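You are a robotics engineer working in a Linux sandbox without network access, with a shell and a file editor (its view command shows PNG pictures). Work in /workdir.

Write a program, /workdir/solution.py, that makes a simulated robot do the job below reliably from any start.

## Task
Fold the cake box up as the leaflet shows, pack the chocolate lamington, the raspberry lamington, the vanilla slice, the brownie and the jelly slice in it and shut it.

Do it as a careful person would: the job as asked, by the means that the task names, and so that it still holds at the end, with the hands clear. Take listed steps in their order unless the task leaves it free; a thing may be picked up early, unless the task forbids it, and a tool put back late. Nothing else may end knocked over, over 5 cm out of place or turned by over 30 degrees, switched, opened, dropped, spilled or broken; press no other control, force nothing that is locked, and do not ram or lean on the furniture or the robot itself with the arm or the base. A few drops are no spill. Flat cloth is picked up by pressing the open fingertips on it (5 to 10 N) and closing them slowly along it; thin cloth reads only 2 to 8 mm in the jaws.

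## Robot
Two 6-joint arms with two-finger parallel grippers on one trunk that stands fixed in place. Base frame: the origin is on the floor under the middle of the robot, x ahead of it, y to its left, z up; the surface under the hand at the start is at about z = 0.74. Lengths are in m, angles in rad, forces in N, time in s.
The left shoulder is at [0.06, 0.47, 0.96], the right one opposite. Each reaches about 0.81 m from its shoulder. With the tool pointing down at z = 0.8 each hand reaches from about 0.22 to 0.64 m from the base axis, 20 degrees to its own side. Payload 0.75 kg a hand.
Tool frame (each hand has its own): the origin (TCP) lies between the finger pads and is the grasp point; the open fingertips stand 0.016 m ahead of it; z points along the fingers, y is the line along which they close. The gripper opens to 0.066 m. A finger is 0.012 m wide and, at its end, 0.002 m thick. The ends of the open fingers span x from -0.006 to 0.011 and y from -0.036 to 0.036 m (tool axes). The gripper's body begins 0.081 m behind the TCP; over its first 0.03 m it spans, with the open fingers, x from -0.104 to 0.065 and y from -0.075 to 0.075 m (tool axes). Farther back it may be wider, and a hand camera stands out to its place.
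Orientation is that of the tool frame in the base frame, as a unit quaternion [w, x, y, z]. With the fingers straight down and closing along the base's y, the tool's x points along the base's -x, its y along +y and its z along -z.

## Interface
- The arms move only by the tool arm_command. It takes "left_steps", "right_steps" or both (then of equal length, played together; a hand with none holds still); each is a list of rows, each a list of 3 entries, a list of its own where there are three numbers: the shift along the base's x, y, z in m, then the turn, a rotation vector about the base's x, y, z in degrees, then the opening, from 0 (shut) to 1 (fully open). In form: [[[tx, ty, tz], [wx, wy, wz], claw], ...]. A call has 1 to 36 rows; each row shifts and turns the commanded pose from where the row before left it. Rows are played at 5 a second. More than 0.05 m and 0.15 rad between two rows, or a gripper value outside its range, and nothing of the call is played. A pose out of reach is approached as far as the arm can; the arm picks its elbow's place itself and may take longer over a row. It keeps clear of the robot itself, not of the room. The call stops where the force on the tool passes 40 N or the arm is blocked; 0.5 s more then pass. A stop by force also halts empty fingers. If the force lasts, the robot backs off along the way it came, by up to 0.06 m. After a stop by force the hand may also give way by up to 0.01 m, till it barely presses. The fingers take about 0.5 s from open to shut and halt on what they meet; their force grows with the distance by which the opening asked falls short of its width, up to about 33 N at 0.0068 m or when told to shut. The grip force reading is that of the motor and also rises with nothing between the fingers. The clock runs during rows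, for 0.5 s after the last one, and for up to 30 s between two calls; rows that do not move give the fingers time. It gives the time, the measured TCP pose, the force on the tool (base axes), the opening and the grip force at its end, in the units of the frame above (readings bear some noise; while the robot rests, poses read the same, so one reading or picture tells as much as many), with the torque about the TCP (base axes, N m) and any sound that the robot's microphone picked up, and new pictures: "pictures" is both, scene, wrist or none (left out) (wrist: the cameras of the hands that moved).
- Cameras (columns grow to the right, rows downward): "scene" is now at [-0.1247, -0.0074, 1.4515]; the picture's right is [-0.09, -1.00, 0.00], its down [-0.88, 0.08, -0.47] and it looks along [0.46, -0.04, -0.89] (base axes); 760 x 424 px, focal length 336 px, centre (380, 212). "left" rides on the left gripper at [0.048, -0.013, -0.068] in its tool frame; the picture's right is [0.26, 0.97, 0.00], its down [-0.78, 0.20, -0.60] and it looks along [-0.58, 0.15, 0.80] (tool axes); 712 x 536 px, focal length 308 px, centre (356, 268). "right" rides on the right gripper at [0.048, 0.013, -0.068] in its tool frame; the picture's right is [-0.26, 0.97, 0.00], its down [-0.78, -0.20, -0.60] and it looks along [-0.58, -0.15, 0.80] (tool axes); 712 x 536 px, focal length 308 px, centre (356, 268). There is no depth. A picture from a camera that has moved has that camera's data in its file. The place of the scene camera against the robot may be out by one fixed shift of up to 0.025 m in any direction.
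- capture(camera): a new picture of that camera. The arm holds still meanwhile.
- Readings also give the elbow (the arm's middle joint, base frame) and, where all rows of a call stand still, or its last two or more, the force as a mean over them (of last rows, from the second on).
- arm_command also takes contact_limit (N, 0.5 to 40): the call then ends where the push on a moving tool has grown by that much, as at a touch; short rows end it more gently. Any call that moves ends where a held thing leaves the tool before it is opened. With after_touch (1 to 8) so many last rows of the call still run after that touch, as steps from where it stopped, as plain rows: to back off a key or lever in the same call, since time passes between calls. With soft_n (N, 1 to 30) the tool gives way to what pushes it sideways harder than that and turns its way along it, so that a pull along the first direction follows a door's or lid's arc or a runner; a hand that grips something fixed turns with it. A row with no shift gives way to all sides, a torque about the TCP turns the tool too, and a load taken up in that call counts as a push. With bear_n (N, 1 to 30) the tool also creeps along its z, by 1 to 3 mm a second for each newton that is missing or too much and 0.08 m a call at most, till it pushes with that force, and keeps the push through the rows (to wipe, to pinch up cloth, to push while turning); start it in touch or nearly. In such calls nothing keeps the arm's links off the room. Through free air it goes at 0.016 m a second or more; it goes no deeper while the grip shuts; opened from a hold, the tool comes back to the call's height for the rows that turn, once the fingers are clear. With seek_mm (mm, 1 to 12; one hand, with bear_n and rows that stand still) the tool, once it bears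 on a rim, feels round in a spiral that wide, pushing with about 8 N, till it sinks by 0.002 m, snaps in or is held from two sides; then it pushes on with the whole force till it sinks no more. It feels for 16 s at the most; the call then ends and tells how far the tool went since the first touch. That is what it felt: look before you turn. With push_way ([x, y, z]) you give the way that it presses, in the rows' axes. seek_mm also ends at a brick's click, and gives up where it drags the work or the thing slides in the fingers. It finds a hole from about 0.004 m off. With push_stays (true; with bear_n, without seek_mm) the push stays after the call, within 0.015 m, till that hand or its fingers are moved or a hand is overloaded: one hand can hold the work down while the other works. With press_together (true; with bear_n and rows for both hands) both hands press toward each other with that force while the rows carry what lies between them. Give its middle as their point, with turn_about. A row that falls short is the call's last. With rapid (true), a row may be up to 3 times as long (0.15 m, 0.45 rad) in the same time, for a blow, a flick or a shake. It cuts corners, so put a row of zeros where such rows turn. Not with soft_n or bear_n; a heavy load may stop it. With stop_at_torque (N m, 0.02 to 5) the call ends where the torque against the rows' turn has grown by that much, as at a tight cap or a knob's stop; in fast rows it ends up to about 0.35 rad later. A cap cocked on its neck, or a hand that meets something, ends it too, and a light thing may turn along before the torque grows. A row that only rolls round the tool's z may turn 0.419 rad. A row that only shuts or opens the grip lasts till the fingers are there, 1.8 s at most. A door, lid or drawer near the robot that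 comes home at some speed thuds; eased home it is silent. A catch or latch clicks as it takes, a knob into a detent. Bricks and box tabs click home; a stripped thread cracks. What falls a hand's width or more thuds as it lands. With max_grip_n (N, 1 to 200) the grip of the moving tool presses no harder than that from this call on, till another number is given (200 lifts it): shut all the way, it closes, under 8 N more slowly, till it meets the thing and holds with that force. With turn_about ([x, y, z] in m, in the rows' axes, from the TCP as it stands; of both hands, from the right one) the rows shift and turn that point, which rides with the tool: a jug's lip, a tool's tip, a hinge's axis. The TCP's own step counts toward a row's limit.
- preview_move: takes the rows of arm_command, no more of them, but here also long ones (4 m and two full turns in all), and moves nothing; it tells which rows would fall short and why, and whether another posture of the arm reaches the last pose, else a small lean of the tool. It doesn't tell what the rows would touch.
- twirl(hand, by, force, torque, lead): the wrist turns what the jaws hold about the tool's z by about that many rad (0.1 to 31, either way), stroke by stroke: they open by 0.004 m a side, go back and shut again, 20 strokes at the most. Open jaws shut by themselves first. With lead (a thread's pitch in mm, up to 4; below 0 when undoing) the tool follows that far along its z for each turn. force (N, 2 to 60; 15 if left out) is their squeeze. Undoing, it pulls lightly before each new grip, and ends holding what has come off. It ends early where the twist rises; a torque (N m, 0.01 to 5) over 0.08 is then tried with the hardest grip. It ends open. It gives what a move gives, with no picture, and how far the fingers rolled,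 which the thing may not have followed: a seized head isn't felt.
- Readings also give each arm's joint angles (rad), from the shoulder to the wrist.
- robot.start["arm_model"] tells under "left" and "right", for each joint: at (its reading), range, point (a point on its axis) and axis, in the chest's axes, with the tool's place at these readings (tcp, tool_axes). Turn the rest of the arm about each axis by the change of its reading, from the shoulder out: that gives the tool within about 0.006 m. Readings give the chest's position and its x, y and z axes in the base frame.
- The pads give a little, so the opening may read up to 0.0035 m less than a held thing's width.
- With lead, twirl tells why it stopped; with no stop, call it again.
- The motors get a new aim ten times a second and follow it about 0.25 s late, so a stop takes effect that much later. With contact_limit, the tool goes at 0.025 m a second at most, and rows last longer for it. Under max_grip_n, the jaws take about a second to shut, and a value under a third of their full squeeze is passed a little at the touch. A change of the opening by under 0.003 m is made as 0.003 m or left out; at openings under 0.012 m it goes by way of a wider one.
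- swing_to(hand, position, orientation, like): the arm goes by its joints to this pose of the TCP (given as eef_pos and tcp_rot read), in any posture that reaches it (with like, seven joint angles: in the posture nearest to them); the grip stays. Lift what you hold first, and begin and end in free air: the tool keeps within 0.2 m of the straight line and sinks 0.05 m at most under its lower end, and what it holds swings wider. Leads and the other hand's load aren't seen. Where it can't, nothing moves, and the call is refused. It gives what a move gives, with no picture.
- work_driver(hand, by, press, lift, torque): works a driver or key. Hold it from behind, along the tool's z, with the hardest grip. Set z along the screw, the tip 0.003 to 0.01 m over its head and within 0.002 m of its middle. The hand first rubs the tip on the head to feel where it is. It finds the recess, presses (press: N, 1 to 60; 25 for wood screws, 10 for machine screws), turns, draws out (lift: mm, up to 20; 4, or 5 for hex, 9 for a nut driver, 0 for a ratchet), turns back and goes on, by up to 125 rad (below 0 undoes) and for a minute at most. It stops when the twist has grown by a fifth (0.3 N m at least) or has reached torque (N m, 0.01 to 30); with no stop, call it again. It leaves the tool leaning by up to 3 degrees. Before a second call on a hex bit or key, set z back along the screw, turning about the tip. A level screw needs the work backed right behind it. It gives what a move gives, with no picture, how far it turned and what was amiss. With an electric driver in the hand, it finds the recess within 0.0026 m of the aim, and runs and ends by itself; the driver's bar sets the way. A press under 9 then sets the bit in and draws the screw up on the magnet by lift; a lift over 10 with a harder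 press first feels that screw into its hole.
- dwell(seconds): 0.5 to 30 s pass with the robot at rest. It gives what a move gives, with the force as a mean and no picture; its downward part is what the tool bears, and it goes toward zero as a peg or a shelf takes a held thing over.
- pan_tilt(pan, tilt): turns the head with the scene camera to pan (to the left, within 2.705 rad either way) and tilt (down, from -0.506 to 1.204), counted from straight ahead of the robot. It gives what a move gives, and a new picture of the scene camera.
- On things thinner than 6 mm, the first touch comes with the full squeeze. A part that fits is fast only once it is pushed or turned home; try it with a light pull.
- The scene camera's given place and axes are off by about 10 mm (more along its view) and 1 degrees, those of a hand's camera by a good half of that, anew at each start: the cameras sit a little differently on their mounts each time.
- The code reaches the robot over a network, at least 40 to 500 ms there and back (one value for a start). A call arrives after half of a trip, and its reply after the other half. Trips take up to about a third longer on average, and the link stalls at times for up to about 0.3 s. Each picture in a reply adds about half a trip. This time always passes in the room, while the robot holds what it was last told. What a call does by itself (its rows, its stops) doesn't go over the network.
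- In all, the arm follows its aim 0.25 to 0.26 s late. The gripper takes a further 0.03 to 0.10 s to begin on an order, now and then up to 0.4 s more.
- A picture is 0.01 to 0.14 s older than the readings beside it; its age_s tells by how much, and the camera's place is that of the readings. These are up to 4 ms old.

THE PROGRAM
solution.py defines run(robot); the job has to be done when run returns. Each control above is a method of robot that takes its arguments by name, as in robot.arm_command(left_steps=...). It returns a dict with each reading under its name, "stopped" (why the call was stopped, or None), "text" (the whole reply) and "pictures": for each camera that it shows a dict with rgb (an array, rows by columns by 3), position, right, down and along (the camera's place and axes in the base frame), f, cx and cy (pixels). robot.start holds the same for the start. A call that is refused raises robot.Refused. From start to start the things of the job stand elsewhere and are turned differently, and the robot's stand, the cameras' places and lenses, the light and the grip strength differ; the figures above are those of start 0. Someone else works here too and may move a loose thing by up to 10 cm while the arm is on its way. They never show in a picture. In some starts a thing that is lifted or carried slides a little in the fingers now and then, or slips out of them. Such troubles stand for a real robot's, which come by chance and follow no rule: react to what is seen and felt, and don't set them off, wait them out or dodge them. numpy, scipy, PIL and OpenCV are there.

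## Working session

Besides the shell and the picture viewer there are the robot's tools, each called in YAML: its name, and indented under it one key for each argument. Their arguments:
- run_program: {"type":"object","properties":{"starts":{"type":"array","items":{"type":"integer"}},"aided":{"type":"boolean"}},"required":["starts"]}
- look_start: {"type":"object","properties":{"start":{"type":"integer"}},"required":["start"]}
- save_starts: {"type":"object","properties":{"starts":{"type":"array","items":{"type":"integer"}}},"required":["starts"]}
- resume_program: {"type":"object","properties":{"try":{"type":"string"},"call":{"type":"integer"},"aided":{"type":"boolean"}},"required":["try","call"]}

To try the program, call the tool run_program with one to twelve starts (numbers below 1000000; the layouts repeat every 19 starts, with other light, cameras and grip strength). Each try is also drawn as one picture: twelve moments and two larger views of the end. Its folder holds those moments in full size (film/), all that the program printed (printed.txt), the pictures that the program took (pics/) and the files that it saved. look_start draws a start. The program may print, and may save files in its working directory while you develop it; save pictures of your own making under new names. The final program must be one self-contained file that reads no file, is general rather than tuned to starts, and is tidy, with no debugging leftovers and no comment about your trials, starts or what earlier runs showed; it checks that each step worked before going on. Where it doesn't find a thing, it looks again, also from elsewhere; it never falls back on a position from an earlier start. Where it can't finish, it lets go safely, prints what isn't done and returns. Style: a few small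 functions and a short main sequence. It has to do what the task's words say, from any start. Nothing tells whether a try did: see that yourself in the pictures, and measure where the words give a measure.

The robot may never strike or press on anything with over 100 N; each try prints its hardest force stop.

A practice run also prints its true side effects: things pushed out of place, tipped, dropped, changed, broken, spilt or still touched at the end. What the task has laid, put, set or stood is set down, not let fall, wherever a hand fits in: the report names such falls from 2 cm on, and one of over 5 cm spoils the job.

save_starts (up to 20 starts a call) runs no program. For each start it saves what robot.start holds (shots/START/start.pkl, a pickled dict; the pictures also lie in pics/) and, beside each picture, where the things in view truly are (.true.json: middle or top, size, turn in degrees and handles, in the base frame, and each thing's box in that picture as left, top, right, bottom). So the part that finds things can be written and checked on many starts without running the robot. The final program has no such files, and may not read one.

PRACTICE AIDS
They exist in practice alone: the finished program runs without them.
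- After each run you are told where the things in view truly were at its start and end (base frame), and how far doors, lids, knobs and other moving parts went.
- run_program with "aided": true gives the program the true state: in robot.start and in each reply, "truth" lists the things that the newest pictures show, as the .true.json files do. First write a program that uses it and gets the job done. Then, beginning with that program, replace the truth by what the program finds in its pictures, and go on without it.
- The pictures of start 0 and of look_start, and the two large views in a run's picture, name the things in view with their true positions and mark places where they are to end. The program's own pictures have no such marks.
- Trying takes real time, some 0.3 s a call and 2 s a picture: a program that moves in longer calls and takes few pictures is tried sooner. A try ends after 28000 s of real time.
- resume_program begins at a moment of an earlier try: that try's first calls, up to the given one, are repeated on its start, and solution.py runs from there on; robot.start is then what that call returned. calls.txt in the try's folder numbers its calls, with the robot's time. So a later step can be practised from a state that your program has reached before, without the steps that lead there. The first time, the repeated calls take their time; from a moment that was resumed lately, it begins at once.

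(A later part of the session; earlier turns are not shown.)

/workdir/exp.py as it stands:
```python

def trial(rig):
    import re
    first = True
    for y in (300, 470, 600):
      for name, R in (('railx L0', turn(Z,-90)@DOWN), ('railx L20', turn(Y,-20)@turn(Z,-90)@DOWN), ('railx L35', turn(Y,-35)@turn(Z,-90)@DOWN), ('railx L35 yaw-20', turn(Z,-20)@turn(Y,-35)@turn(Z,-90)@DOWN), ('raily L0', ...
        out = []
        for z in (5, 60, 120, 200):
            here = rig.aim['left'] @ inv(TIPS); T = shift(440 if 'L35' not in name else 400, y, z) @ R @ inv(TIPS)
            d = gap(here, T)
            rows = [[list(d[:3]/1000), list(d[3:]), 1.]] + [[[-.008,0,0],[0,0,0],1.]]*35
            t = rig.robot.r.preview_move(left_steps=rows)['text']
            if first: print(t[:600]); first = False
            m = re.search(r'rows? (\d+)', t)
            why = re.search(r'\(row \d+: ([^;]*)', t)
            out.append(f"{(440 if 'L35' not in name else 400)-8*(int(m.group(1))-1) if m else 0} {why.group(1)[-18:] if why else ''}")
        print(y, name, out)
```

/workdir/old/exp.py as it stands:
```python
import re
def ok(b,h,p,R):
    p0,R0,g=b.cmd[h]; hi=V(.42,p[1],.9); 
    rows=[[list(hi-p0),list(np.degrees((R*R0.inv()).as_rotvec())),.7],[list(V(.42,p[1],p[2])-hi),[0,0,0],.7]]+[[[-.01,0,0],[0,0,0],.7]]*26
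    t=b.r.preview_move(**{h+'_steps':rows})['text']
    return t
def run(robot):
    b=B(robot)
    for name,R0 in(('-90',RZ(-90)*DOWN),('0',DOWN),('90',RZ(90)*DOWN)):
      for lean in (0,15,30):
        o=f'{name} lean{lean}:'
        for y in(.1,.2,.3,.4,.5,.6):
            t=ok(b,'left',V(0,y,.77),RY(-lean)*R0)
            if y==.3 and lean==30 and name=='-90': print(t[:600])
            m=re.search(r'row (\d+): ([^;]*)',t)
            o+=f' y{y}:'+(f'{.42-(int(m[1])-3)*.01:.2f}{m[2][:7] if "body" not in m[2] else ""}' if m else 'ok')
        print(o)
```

```bash
cd /workdir && ls -lt | head -50 && wc -l c*.py dev.py exp.py sim.py && nproc && free -g
```

```text
total 540
drwxr-xr-x 52 agent agent   4096 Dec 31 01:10 runs
-rw-r--r--  1 agent agent  92765 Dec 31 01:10 solution.py
-rw-r--r--  1 agent agent   1036 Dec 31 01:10 exp.py
-rw-r--r--  1 agent agent     98 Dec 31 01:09 r.sh
-rw-r--r--  1 agent agent 231487 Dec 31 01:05 a.png
-rw-r--r--  1 agent agent   3649 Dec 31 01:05 c6_lid.py
-rw-r--r--  1 agent agent   1041 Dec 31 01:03 t9.py
-rw-r--r--  1 agent agent   4999 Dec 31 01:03 c1_geo.py
-rw-r--r--  1 agent agent    893 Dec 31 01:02 t8.py
-rw-r--r--  1 agent agent   8212 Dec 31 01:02 c5_front.py
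-rw-r--r--  1 agent agent   7772 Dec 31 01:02 c4_fold.py
-rw-r--r--  1 agent agent  12444 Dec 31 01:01 sim.py
-rw-r--r--  1 agent agent  16805 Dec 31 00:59 c3_rig.py
-rw-r--r--  1 agent agent     88 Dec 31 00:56 f.sh
-rw-r--r--  1 agent agent    296 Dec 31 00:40 t1.py
-rw-r--r--  1 agent agent    353 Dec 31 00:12 t2.py
drwxr-xr-x  2 agent agent   4096 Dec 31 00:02 old
-rw-r--r--  1 agent agent   4948 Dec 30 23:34 dev.py
-rw-r--r--  1 agent agent    285 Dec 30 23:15 s2.py
-rw-r--r--  1 agent agent   1007 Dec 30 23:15 s3.py
-rw-r--r--  1 agent agent    541 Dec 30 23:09 t7.py
-rw-r--r--  1 agent agent   1526 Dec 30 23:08 t6.py
-rw-r--r--  1 agent agent    365 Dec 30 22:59 s1.py
-rw-r--r--  1 agent agent    572 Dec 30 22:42 t5.py
-rw-r--r--  1 agent agent    643 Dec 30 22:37 t4.py
-rw-r--r--  1 agent agent    911 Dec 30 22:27 t3.py
-rw-r--r--  1 agent agent    499 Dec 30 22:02 mk.py
-rw-r--r--  1 agent agent   6725 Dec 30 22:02 c2_pic.py
-rw-r--r--  1 agent agent   3523 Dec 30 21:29 pinch.py
-rw-r--r--  1 agent agent    643 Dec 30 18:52 maps.py
-rw-r--r--  1 agent agent     88 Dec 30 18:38 mk.sh
-rw-r--r--  1 agent agent   3963 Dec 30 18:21 xlib.py
-rw-r--r--  1 agent agent   3323 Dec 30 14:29 xlib2.py
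-rw-r--r--  1 agent agent   7359 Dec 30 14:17 vis.py
-rw-r--r--  1 agent agent   1163 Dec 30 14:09 kin.py
-rwxr-xr-x  1 agent agent    200 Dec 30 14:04 last.sh
-rw-r--r--  1 agent agent   1036 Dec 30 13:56 ortho.py
-rw-r--r--  1 agent agent    702 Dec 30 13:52 mont.py
drwxr-xr-x 21 agent agent   4096 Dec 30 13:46 shots
drwxr-xr-x  2 agent agent   4096 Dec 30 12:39 pics
drwxr-xr-x  3 agent agent   4096 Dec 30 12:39 start0
  142 c1_geo.py
  117 c2_pic.py
  342 c3_rig.py
  168 c4_fold.py
  176 c5_front.py
   76 c6_lid.py
  105 dev.py
   17 exp.py
  146 sim.py
 1289 total
2
               total        used        free      shared  buff/cache   available
Mem:               3           0           3           0           0           3
Swap:              0           0           0
```

```bash
cd /workdir && cat c1_geo.py c2_pic.py
```

```text
"""Folds the cake box, packs the five cakes and shuts the lid.

Lengths are in mm and angles in degrees. World: the robot's base axes, with z = 0 on the table.
Box frame: origin under the middle of the base, x toward the right side, y toward the lid.
"""
import cv2
import numpy as np
from scipy.ndimage import map_coordinates
from scipy.optimize import least_squares
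from scipy.spatial.transform import Rotation

TABLE_Z = 0.74
X, Y, Z = np.eye(3)


class Failed(Exception):
    """A step that did not work, even when tried again."""


# ---------------------------------------------------------------- geometry

def pose(R=np.eye(3), p=(0, 0, 0)):
    T = np.eye(4)
    T[:3, :3], T[:3, 3] = R, p
    return T


def shift(x=0., y=0., z=0.):
    return pose(p=(x, y, z))


def turn(axis, degrees=1., about=(0, 0, 0)):
    R = cv2.Rodrigues(np.radians(degrees) * np.asarray(axis, float))[0]
    return pose(R, about - R @ about)


def carry(T, points):
    return np.asarray(points, float) @ T[:3, :3].T + T[:3, 3]


def gap(A, B):
    """Shift and turn (rotation vector) that lead from pose A to pose B."""
    return np.r_[B[:3, 3] - A[:3, 3], Rotation.from_matrix(B[:3, :3] @ A[:3, :3].T).as_rotvec(degrees=True)]


def nudge(T, d):
    """Pose T shifted by d[:3] and turned by d[3:] about its own origin."""
    return shift(*d[:3]) @ turn(d[3:], about=T[:3, 3]) @ T


def sin(degrees):
    return np.sin(np.radians(degrees))


def cos(degrees):
    return np.cos(np.radians(degrees))


def heading(v):
    return np.degrees(np.arctan2(v[1], v[0]))


inv, norm = np.linalg.inv, np.linalg.norm
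DOWN = turn(Y, 180)
TIPS = shift(4, 0, 16)      # from the TCP to the point between the fingertips


# ---------------------------------------------------------------- the card blank

def rectangle(x0, x1, y0, y1):
    return [(x0, y0), (x1, y0), (x1, y1), (x0, y1)]


def mirrored(outline, sx=-1, sy=1):
    return [(sx * x, sy * y) for x, y in outline][::sx * sy]


SIDE = rectangle(91.5, 144.5, -93, 93)
EAR = [(94, -93), (94, -152), (131, -152), (143, -134), (143, -93)]
WING = [(87, 153), (97, 157), (108, 166), (119, 182), (129, 204), (129, 310), (87, 327)]
INNER = [(32, -205.7), (34, -208.7), (66, -208.7), (68, -205.7), (86.5, -205.7), (88.5, -156.5)]
# panel: (parent, a point of its crease, the way it sticks out, outline), all as the blank lies flat
PANELS = {
    'base': (None, (0, 0), 0, rectangle(-91.5, 91.5, -96.5, 96.5)),
    'right side': ('base', (91.5, 0), 0, SIDE),
    'left side': ('base', (-91.5, 0), 180, mirrored(SIDE)),
    'right front ear': ('right side', (118.5, -93), -90, EAR),
    'left front ear': ('left side', (-118.5, -93), -90, mirrored(EAR)),
    'right back ear': ('right side', (118.5, 93), 90, mirrored(EAR, 1, -1)),
    'left back ear': ('left side', (-118.5, 93), 90, mirrored(EAR, -1, -1)),
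    'front wall': ('base', (0, -96.5), -90, rectangle(-91.5, 91.5, -149.5, -96.5)),
    'wall top': ('front wall', (0, -149.5), -90, rectangle(-88.5, 88.5, -156.5, -149.5)),
    'inner wall': ('wall top', (0, -156.5), -90, INNER + mirrored(INNER)),
    'back wall': ('base', (0, 96.5), 90, rectangle(-91.5, 91.5, 96.5, 150)),
    'lid': ('back wall', (0, 150), 90, rectangle(-87, 87, 150, 333)),
    'lid flap': ('lid', (0, 333), 90, [(78, 333), (67, 377), (-67, 377), (-78, 333)]),
    'right lid wing': ('lid', (87, 257), 0, WING),
    'left lid wing': ('lid', (-87, 257), 180, mirrored(WING)),
}
NAMES = list(PANELS)
CREASES = NAMES[1:]


def flat_hinge(name):
    """Frame on a crease of the flat blank: x out along the panel, z up."""
    _, point, way, _ = PANELS[name]
    return shift(*point) @ turn(Z, way)


def panel_frames(box, angles):
    """For each panel, the pose that takes its flat outline (mid-thickness at z = 0) into the world."""
    frames = {'base': box @ shift(z=1.5)}
    for name, angle in zip(CREASES, angles):
        H = flat_hinge(name)
        frames[name] = frames[PANELS[name][0]] @ turn(H[:3, 1], -angle, H[:3, 3])
    return frames


def hangs_on(name, crease):
    return name is not None and (name == crease or hangs_on(PANELS[name][0], crease))


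def edge_samples(step=5):
    """Points along the upper and lower edges of all panels: panel number, place, direction."""
    rows = []
    for i, name in enumerate(NAMES):
        P = np.array(PANELS[name][3], float)
        for a, b in zip(P, np.roll(P, -1, 0)):
            n = int(norm(b - a) // step)
            rows += [(i, *(a + (j + .5) / n * (b - a)), z, *(b - a) / norm(b - a), 0)
                     for j in range(n) for z in (-1.5, 1.5)]
    rows = np.array(rows)
    return rows[:, 0].astype(int), rows[:, 1:4], rows[:, 4:]


EDGE_PANEL, EDGE_POINT, EDGE_WAY = edge_samples()
MOVES_WITH = np.array([[hangs_on(name, crease) for crease in CREASES] for name in NAMES])


def set_after(angle, hold=0.):
    """Where a crease comes to rest after it was bent to this angle and held for so many seconds."""
    return np.maximum(0., (.6 + .003 * hold) * (angle - 15))

# ---------------------------------------------------------------- pictures

class Picture:
    """A camera's picture, with maps of what is table, card and robot."""

    def __init__(self, data):
        self.f, self.centre = data['f'], np.array([data['cx'], data['cy']]) - .5
        axes = Rotation.from_matrix(np.c_[data['right'], data['down'], data['along']]).as_matrix()
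        self.given = pose(axes, 1000 * (np.array(data['position']) - TABLE_Z * Z))
        self.rgb = cv2.GaussianBlur(data['rgb'].astype(np.float32), (0, 0), .7) + 1
        self.grey = self.rgb.mean(2)
        self.red, self.warm = (np.log(self.rgb[..., i] / self.rgb[..., i + 1]) for i in (0, 1))
        table = (self.red < -.06) & (self.warm > 0) & (self.grey > 50)
        card = (abs(self.red - .19) < .16) & (abs(self.warm - .33) < .18) & (self.grey > 80)
        green, brown, self.light = (np.median(image[where]) if where.sum() > 300 else usual for image, where, usual in
                                    ((self.red, table, -.17), (self.red, card, .13), (self.grey, card, 150)))
        dim = self.grey < .42 * self.light
        size = np.ones((5, 5) if self.f > 0 and len(dim) < 500 else (15, 15), np.uint8)
        self.dark = cv2.dilate(cv2.morphologyEx(dim.astype(np.uint8), cv2.MORPH_OPEN, size), np.ones((5, 5))) > 0
        self.card = np.clip(2 * (self.red - green) / (brown - green) - 1, -1, 1)      # 1 card, -1 table, 0 neither
        self.card[(self.card > 0) & (self.warm < .13)] = 0
        self.card[dim] = .7
        self.card[self.dark] = 0

    def project(self, camera, points):
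        d = (points - camera[:3, 3]) @ camera[:3, :3]
        return self.centre + self.f * d[..., :2] / np.maximum(d[..., 2:], 1), d[..., 2]

    def on_plane(self, camera, pixels, z=0.):
        rays = np.c_[(np.asarray(pixels) - self.centre) / self.f, np.ones(len(pixels))] @ camera[:3, :3].T
        return camera[:3, 3] + rays * ((z - camera[2, 3]) / rays[:, 2:])

    def fill(self, mask, camera, corners, value=1):
        """Draws a flat polygon, cut off where it passes behind the camera."""
        depth, kept = (corners - camera[:3, 3]) @ camera[:3, 2] - 15, []
        for i in range(len(corners)):
            if (depth[i - 1] > 0) != (depth[i] > 0):
                kept.append(corners[i] + (corners[i - 1] - corners[i]) * depth[i] / (depth[i] - depth[i - 1]))
            if depth[i] > 0:
                kept.append(corners[i])
        if kept:
            cv2.fillPoly(mask, [np.round(16 * self.project(camera, np.array(kept))[0]).astype(np.int32)], value, shift=4)

    def silhouette(self, camera, frames):
        mask = np.zeros(self.grey.shape, np.uint8)
        for name, T in frames.items():
            outline = np.array(PANELS[name][3], float)
            for z in (-1.5, 0, 1.5):
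                self.fill(mask, camera, carry(T, np.c_[outline, np.full(len(outline), z)]))
        return mask

    def outline_points(self, camera, frames):
        """The model's edge points on its silhouette: panel, place, pixel and outward normal in the picture."""
        T = np.array([frames[name] for name in NAMES])[EDGE_PANEL]
        P = np.einsum('nij,nj->ni', T[:, :3, :3], EDGE_POINT) + T[:, :3, 3]
        uv, depth = self.project(camera, P)
        along = self.project(camera, P + .5 * np.einsum('nij,nj->ni', T[:, :3, :3], EDGE_WAY))[0] - uv
        n = along[:, ::-1] * [1, -1] / (norm(along, axis=1)[:, None] + 1e-9)
        mask = self.silhouette(camera, frames)
        ahead, behind = (sample(mask, uv + k * n, 0) for k in (1.2, -1.2))
        n[ahead > behind] *= -1
        keep = ((ahead != behind) & (depth > 20) & (sample(mask, uv + 4 * n, 0) == 0)
                & (uv > 3).all(1) & (uv < np.array(mask.shape[::-1]) - 4).all(1))
        return EDGE_PANEL[keep], P[keep], uv[keep], n[keep]

    def find_edges(self, uv, n, reach):
        """How far along n the card really ends, and whether such an edge shows at all."""
        w = max(3, reach // 4)
        s = np.arange(-reach - w, reach + w + 1)
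        sums = np.c_[np.zeros(len(uv)), np.cumsum(sample(self.card, uv[:, None] + s[:, None] * n[:, None]), 1)]
        i = np.arange(w, len(s) - w)
        inside, outside = (sums[:, i] - sums[:, i - w]) / w, (sums[:, i + 1] - sums[:, i + 1 + w]) / w
        clear = np.minimum(inside, outside) > .4
        best = (np.where(clear, inside + outside, -2) - .2 * abs(s[i]) / reach).argmax(1)
        r, k = np.arange(len(uv)), i[best]
        return s[k] + (sums[r, k + 3] - sums[r, k - 2]) / 2, clear[r, best]


def sample(image, pixels, order=1):
    return map_coordinates(image, [pixels[..., 1], pixels[..., 0]], order=order, mode='nearest')


def finger_edges(width):
    """Points on the fingers' outlines (frame between the fingertips), their direction, and the way into the finger."""
    rows = []
    for s in (1, -1):
        near, far = np.array([4.9, s * width / 2, 0]), np.array([-4.8, s * width / 2, 0])
        outer, up_far, up_near = near + s * 2.45 * Y, np.array([-.352, s * .095, -1]), np.array([.213, s * .4, -1])
        for a, b, inward, n in ((near - 2 * X, far + 2 * X, -Z, 6), (far + 3 * up_far, far + 40 * up_far, X, 10),
                                (outer + 3 * up_near, outer + 22 * up_near, -X, 10)):
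            rows += [(a + u * (b - a), (b - a) / norm(b - a), inward) for u in np.linspace(0, 1, n)]
    return [np.array(column) for column in zip(*rows)]


def camera_mount(picture, given, width):
    """The hand camera's pose against the fingertips, from how the open fingers show in its picture."""
    P, way, inward = finger_edges(width)

    def outline(camera, moved=0):
        uv, along, into = (picture.project(camera, P - moved + .1 * d)[0] for d in (0, way, inward))
        n = (along - uv)[..., ::-1] * [1, -1]
        return uv, -n / norm(n, axis=-1, keepdims=True) * np.sign(((into - uv) * n).sum(-1, keepdims=True))

    grid = np.stack(np.meshgrid(*[np.arange(-18, 19, 2.)] * 3), -1).reshape(-1, 1, 3)
    uv, n = outline(given, grid)
    soft = cv2.GaussianBlur(np.clip(picture.grey, 60, 100), (0, 0), 3)
    d = np.r_[grid[(sample(soft, uv + 6 * n) - sample(soft, uv - 6 * n)).sum(1).argmax(), 0], 0, 0, 0]
    for reach in (10, 4):
        uv, n = outline(nudge(given, d))
        line = uv[:, None] + np.arange(-reach, reach + .1, .25)[:, None] * n[:, None]
        step = sample(picture.grey, line + n[:, None]) - sample(picture.grey, line - n[:, None])
        edge, seen = line[np.arange(len(uv)), step.argmax(1)], step.max(1) > 15
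        d = least_squares(lambda d: np.r_[((outline(nudge(given, d))[0] - edge) * n).sum(1) * seen, d[:3] / 12, d[3:] / .5],
                          d, loss='soft_l1').x
    return nudge(given, d)
```

```bash
cd /workdir && cat c3_rig.py
```

```text
# ---------------------------------------------------------------- the arms

ROBOT_FRONT = 175
# Balls that cover the gripper with its cameras: x, y, z from the point between the fingertips, and radius.
HAND = np.array([(0, 0, -30, 30), (0, 50, -70, 22), (0, -50, -70, 22), (0, 55, -98, 25), (0, -55, -98, 25), (0, 0, -98, 25),
                 (38, 0, -87, 25), (-85, 0, -119, 30), (0, 0, -140, 42), (0, 0, -190, 42)])


def apart(A, B):
    """The clear space between two grippers at these poses."""
    a, b = carry(A, HAND[:, :3]), carry(B, HAND[:, :3])
    return (norm(a[:, None] - b, axis=2) - HAND[:, 3:] - HAND[:, 3]).min()


class Arm:
    """Kinematics of one arm. Its poses are those of the point between the fingertips."""
    JOINTS = [0, 1, 3, 4, 5, 6]
    STIFFNESS = np.array([43, 265, 227, 10.4, 37, 10.4])    # N m for each rad

    def __init__(self, start, hand):
        model, chest = start['arm_model'][hand], 1000 * (np.array(start['chest position']) - TABLE_Z * Z)
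        self.at, self.range = (np.degrees(model[key])[self.JOINTS] for key in ('at', 'range'))
        self.points = 1000 * np.array(model['point'])[self.JOINTS] + chest
        self.axes = np.array(model['axis'])[self.JOINTS]
        self.axes /= norm(self.axes, axis=1)[:, None]
        tool = Rotation.from_matrix(np.transpose(model['tool_axes'])).as_matrix()
        self.home = pose(tool, 1000 * np.array(model['tcp']) + chest) @ TIPS
        self.shoulder = self.points[1]

    def forward(self, q):
        """The pose at these joint angles, and how it shifts and turns with each degree of each joint."""
        T, axes, points = np.eye(4), [], []
        for axis, point, angle in zip(self.axes, self.points, q - self.at):
            axes.append(T[:3, :3] @ axis)
            points.append(carry(T, point))
            T = T @ turn(axis, angle, point)
        T = T @ self.home
        return T, np.c_[np.radians(np.cross(axes, T[:3, 3] - np.array(points))), axes].T

    def inverse(self, goal, q):
        """Joint angles near q for this pose; where it is out of reach, for one close to it."""
        weight = np.array([1, 1, 1, 1.5, 1.5, 1.5])
        for _ in range(40):
            T, J = self.forward(q)
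            J, e = J * weight[:, None], gap(T, goal) * weight
            step = np.linalg.solve(J.T @ J + (.002 + 1e-3 * e @ e) * np.eye(6), J.T @ e)
            q = q + step / max(1, abs(step).max() / 20)
            if abs(step).max() < .005:
                break
        return q

    def strain(self, q, push):
        """How far past q the joints must aim for the fingertips to push with this force."""
        return np.degrees(np.degrees(self.forward(q)[1][:3]).T @ push / 1000 / self.STIFFNESS)

    def posture(self, goal):
        """The elbow-up joint angles for a pose, with the wrist rolled as little as may be."""
        way = heading(goal[:3, 3] - self.shoulder)
        roll = (heading(-goal[:3, 0] + goal[:3, 2] * goal[2, 0] / (goal[2, 2] - 1)) - way + 180) % 360 - 180
        return self.inverse(goal, np.array([-way, -10, 100, 0, 75, roll]))


# ---------------------------------------------------------------- what is known, and how it is kept up to date

# Places in the state: each arm's joint offsets and what is left of its error where it now is,
# the error of the scene camera, the box's pose (x, y, z, roll, pitch, yaw) and its crease angles.
OFFSET = {'left': slice(0, 6), 'right': slice(6, 12)}
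LOCAL = {'left': slice(12, 18), 'right': slice(18, 24), 'scene': slice(24, 30)}
BOX, ANGLES, STATE = slice(30, 36), slice(36, 50), 50
FINENESS = 1 / np.array([.1, .1, .1, .08, .08, .08])
LOCAL_SPREAD = np.array([2, 2, 2.5, .5, .5, .5])


class Rig:
    """The robot together with a Kalman filter over its own errors and the state of the box."""

    def __init__(self, robot):
        self.robot, self.now, self.solved = robot, dict(robot.start), {}
        self.arms = {hand: Arm(robot.start, hand) for hand in OFFSET}
        self.x = np.zeros(STATE)
        self.P = np.diag(np.r_[[2.5] * 12, LOCAL_SPREAD, LOCAL_SPREAD, [15] * 3, [1.2] * 3, [.05] * 20] ** 2)
        self.aim = {hand: self.reading(hand) for hand in OFFSET}        # where the motors were told to go
        self.trim = {hand: np.zeros(6) for hand in OFFSET}              # what the aim needs on top to get there
        self.going = {hand: np.zeros(6) for hand in OFFSET}             # which way each joint last moved
        self.jaws = {hand: 66. for hand in OFFSET}
        self.mount = {}

    # readings

    def joints(self, hand):
        """The joint angles, steadied by the finer reading of the tool's pose."""
        key = (*self.now[hand + '_eef_pos'], *self.now[hand + '_tcp_rot'])
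        if key not in self.solved:
            rough = np.degrees(self.now[hand + '_joint angles'])[Arm.JOINTS]
            T, J = self.arms[hand].forward(rough)
            J, e = J * FINENESS[:, None], gap(T, self.reading(hand)) * FINENESS
            self.solved[key] = rough + np.linalg.solve(J.T @ J + 150 * np.eye(6), J.T @ e)
        return self.solved[key]

    def reading(self, hand):
        R = Rotation.from_quat(np.roll(self.now[hand + '_tcp_rot'], -1)).as_matrix()
        return pose(R, 1000 * (np.array(self.now[hand + '_eef_pos']) - TABLE_Z * Z)) @ TIPS

    def tool(self, hand, x=None):
        x = self.x if x is None else x
        return nudge(self.arms[hand].forward(self.joints(hand) + x[OFFSET[hand]])[0], x[LOCAL[hand]])

    def width(self, hand):
        return 1000 * self.now[hand + '_width']

    def squeeze(self, hand):
        return self.now[hand + '_grasp_force']

    def force(self, hand):
        return np.array(self.now[hand + '_force'])

    def give(self, hand):
        """About how many mm the arm yields to each newton that it presses down with."""
        return norm((self.tool(hand)[:3, 3] - self.arms[hand].shoulder)[:2]) ** 2 / 4e5

    # the box

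    def box(self, x=None):
        p = (self.x if x is None else x)[BOX]
        return shift(*p[:3]) @ turn(Z, p[5]) @ turn(Y, p[4]) @ turn(X, p[3])

    def frames(self, x=None):
        return panel_frames(self.box(x), (self.x if x is None else x)[ANGLES])

    def bent(self, angles):
        """The panels' frames if these creases stood at other angles."""
        return panel_frames(self.box(), [angles.get(name, self.angle(name)) for name in CREASES])

    def hinge(self, name):
        return self.frames()[PANELS[name][0]] @ flat_hinge(name)

    def angle(self, name):
        return self.x[ANGLES][CREASES.index(name)]

    def forget(self, i, value, spread):
        self.P[i, :] = self.P[:, i] = 0
        self.x[i], self.P[i, i] = value, spread ** 2

    def expect(self, name, angle, spread):
        self.forget(ANGLES.start + CREASES.index(name), angle, spread)

    def disturbed(self, mm=8., degrees=3., moved=np.eye(4)):
        """The box has been handled: moved on the table as given, and by about so much more."""
        T = moved @ self.box()
        self.x[BOX][[0, 1, 5]] = T[0, 3], T[1, 3], heading(T[:3, 0])
        self.P[BOX, BOX] += np.diag([mm, mm, 0, 0, 0, degrees]) ** 2

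    # looking

    def capture(self, camera):
        reply = self.robot.capture(camera=camera)
        self.now.update(reply)
        picture = Picture(reply['pictures'][camera])
        picture.name = camera
        if camera != 'scene' and camera not in self.mount:
            self.mount[camera] = camera_mount(picture, inv(self.reading(camera)) @ picture.given, self.width(camera))
        return picture

    def camera(self, picture, x=None):
        x = self.x if x is None else x
        if picture.name == 'scene':
            return nudge(picture.given, x[LOCAL['scene']])
        return self.tool(picture.name, x) @ self.mount[picture.name]

    def sensitivity(self, picture, x, panels, P, n):
        """How many pixels each model point moves along n for a unit of each state."""
        camera, frames, name = self.camera(picture, x), self.frames(x), picture.name
        d = (P - camera[:3, 3]) @ camera[:3, :3]
        G = picture.f / d[:, 2:] * np.c_[n, -(n * d[:, :2]).sum(1) / d[:, 2]] @ camera[:3, :3].T

        def rigid(centre):
            return np.c_[G, np.radians(np.cross(P - centre, G))]

        J = np.zeros((len(P), STATE))
        J[:, LOCAL[name]] = -rigid((camera if name == 'scene' else self.tool(name, x))[:3, 3])
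        if name != 'scene':
            J[:, OFFSET[name]] = J[:, LOCAL[name]] @ self.arms[name].forward(self.joints(name))[1]
        J[:, BOX] = rigid(x[BOX][:3])
        J[:, BOX][:, 3:] = J[:, BOX][:, 3:] @ turn(Z, x[BOX][5])[:3, :3]
        for i, crease in enumerate(CREASES):
            H = frames[crease] @ flat_hinge(crease)
            J[:, ANGLES.start + i] = -rigid(H[:3, 3])[:, 3:] @ H[:3, 1] * MOVES_WITH[panels, i]
        return J

    def fit(self, picture, x, reaches=(40, 25, 25, 15, 10, 6, 4, 4)):
        """Fits the model's outline to the picture, beginning at state x. Gives state, covariance and a score."""
        prior = inv(self.P)
        information = prior
        for reach in reaches:
            panels, P, uv, n = picture.outline_points(self.camera(picture, x), self.frames(x))
            offset, seen = picture.find_edges(uv, n, reach)
            J, offset = self.sensitivity(picture, x, panels[seen], P[seen], n[seen]), offset[seen]
            step, spread = np.zeros(STATE), max(1, reach / 6)
            for _ in range(6):
                weight = .15 / (spread ** 2 + (offset - J @ step) ** 2)
                information = prior + J.T @ (J * weight[:, None])
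                step = np.linalg.solve(information, J.T @ (weight * offset) - prior @ (x - self.x))
            x = x + step
        return x, inv(information), self.agreement(picture, x)

    def agreement(self, picture, x):
        """Share of the picture's card and table near the model's outline that is as the model has it."""
        mask = picture.silhouette(self.camera(picture, x), self.frames(x))
        near = cv2.dilate(mask, np.ones((25, 25))) > 0
        band = near & (cv2.erode(mask, np.ones((25, 25))) == 0)
        wrong = np.maximum(0, picture.card * (1 - 2. * mask))[near].sum()
        return 1 - wrong / (abs(picture.card[band]).sum() + 1)

    def look(self, camera):
        picture = self.capture(camera)
        self.disturbed(1, .3)
        self.x, self.P, self.score = self.fit(picture, self.x)
        return picture

    # moving

    def motors(self, hand, goal, q):
        """The angles near q that the motors must read for the fingertips to be at goal."""
        offset = self.x[OFFSET[hand]]
        return self.arms[hand].inverse(nudge(goal, -self.x[LOCAL[hand]]), q + offset) - offset

    def lead(self, hand, angles):
        """Poses to aim at for these joint angles: each joint trails its aim by its friction."""
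        arm, last, poses = self.arms[hand], self.joints(hand), []
        for q in angles:
            reach = norm((arm.forward(q)[0][:3, 3] - arm.shoulder)[:2])
            self.going[hand], last = np.clip(self.going[hand] + (q - last) / .15, -1, 1), q
            poses.append(arm.forward(q + self.going[hand] * [.1, .33 + reach / 1200, .3, .1, .1, .1])[0])
        return poses

    def rows(self, hand, way, mm, degrees):
        """Rows for arm_command that lead through (pose as read, opening) waypoints."""
        rows = []
        for T, jaws in way:
            T = nudge(T, self.trim[hand])
            d = gap(self.aim[hand], T)
            n = int(max(norm(d[:3]) / mm, norm(d[3:]) / degrees) - .01) + 1
            for i in range(n):
                step = gap(*(nudge(self.aim[hand], d * j / n) @ inv(TIPS) for j in (i, i + 1)))
                opening = self.jaws[hand] + (jaws - self.jaws[hand]) * (i + 1) / n
                rows.append([list(step[:3] / 1000), list(step[3:]), float(np.clip(opening / 66, 0, 1))])
            self.aim[hand], self.jaws[hand] = T, jaws
        return rows

    def play(self, ways, mm=10., degrees=4., **options):
        """Moves one or both hands through waypoints as read. Tells whether they got through unhindered."""
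        rows = {hand: self.rows(hand, way, mm, degrees) for hand, way in ways.items()}
        count, before = max(map(len, rows.values())), {hand: self.joints(hand) for hand in ways}
        for hand in rows:
            rows[hand] += [[[0, 0, 0], [0, 0, 0], rows[hand][-1][2]]] * (count - len(rows[hand]))
        for i in range(0, count, 36):
            self.now.update(self.robot.arm_command(**{h + '_steps': r[i:i + 36] for h, r in rows.items()}, **options))
            hindered = bool(self.now['stopped']) or 'out of reach' in self.now['text']
            if hindered:
                break
        for hand in ways:
            if hindered:
                self.aim[hand], self.trim[hand] = self.reading(hand), np.zeros(6)
            kept, i = np.exp(-norm(self.joints(hand) - before[hand]) / 60), LOCAL[hand]
            self.x[i] *= kept
            self.P[i, :] *= kept
            self.P[:, i] *= kept
            self.P[i, i] += np.diag((1.02 - kept ** 2) * LOCAL_SPREAD ** 2)
        return not hindered

    def solve(self, hand, poses):
        angles = [self.joints(hand)]
        for goal in poses:
            angles.append(self.motors(hand, goal, angles[-1]))
        return angles[1:]

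    def margin(self, hand, poses, alone=False):
        """By how much the joints keep inside their ranges and the hand off the robot; below 0 if out of reach."""
        arm, other = self.arms[hand], self.tool('right' if hand == 'left' else 'left')
        q, least = arm.posture(poses[0]), 180
        for goal in poses:
            q = self.motors(hand, goal, q)
            missed = norm(gap(arm.forward(q + self.x[OFFSET[hand]])[0], nudge(goal, -self.x[LOCAL[hand]])))
            room = min((carry(goal, HAND[:, :3])[:, 0] - HAND[:, 3]).min() - ROBOT_FRONT, 180 if alone else apart(goal, other))
            least = min(least, *(q - arm.range[:, 0]), *(arm.range[:, 1] - q), room, 180 if missed < 1 else -missed)
        return least

    def as_read(self, hand, way):
        poses, jaws, pushes = zip(*[(*waypoint, 0 * Z)[:3] for waypoint in way])
        angles = [q + self.arms[hand].strain(q, push) for q, push in zip(self.solve(hand, poses), pushes)]
        return list(zip(self.lead(hand, angles), jaws))

    def move(self, hand, *way, **options):
        """Moves a hand through waypoints: (pose, opening), or (pose, opening, force to push with)."""
        return self.play({hand: self.as_read(hand, way)}, **options)

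    def wait(self, seconds):
        self.now.update(self.robot.dwell(seconds=max(.5, seconds)))

    def grip(self, hand, jaws, newtons=200):
        self.jaws[hand] = jaws
        self.play({hand: [(nudge(self.aim[hand], -self.trim[hand]), jaws)]}, max_grip_n=newtons)

    def settle(self, hand, goal, jaws, tolerance=1., tries=3):
        """Goes to a pose in free air and corrects what the soft joints fall short of it."""
        if not self.move(hand, (goal, jaws), mm=15):
            return False
        for _ in range(tries):
            error = gap(self.tool(hand), goal)
            say(error, end='', level=2)
            if norm(error[:3]) < tolerance and norm(error[3:]) < tolerance:
                break
            self.trim[hand] = np.clip(self.trim[hand] + error, -15, 15)
            self.move(hand, (goal, jaws))
        say(gap(self.tool(hand), goal), level=2)
        return norm(gap(self.tool(hand), goal)[:3]) < 5

    def press(self, hand, goal, jaws, newtons):
        """Presses the fingertips down at this pose till the arm bears about this force."""
        asked = newtons
        for _ in range(4):
            self.move(hand, (goal, jaws, -asked * Z), mm=5)
            missing = newtons - self.force(hand)[2]
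            if missing < 3:
                break
            asked += min(missing, 10)
        return asked

    def travel(self, hand, goal, jaws=66., height=110.):
        """Goes to a pose by way of a safe height, turning the joints evenly."""
        arm, here = self.arms[hand], self.tool(hand)
        up, over = (shift(z=max(0, height - T[2, 3])) @ T for T in (here, goal))
        q0, q1 = self.motors(hand, up, self.joints(hand)), self.motors(hand, over, arm.posture(over))
        a, b = (arm.forward(q)[0][:3, 3] for q in (q0, q1))
        angles = [q0]
        for u in np.linspace(0, 1, int(abs(q1 - q0).max() // 7) + 2)[1:]:
            q = q0 + u * (q1 - q0)
            angles.append(arm.inverse(pose(arm.forward(q)[0][:3, :3], a + u * (b - a)), q))
        poses = self.lead(hand, angles + [self.motors(hand, goal, q1)])
        self.trim[hand] *= [.5, .5, 1, .5, .5, .5]
        return self.play({hand: [(T, jaws if i else self.jaws[hand]) for i, T in enumerate(poses)]}, 35, 8, max_grip_n=200)
```

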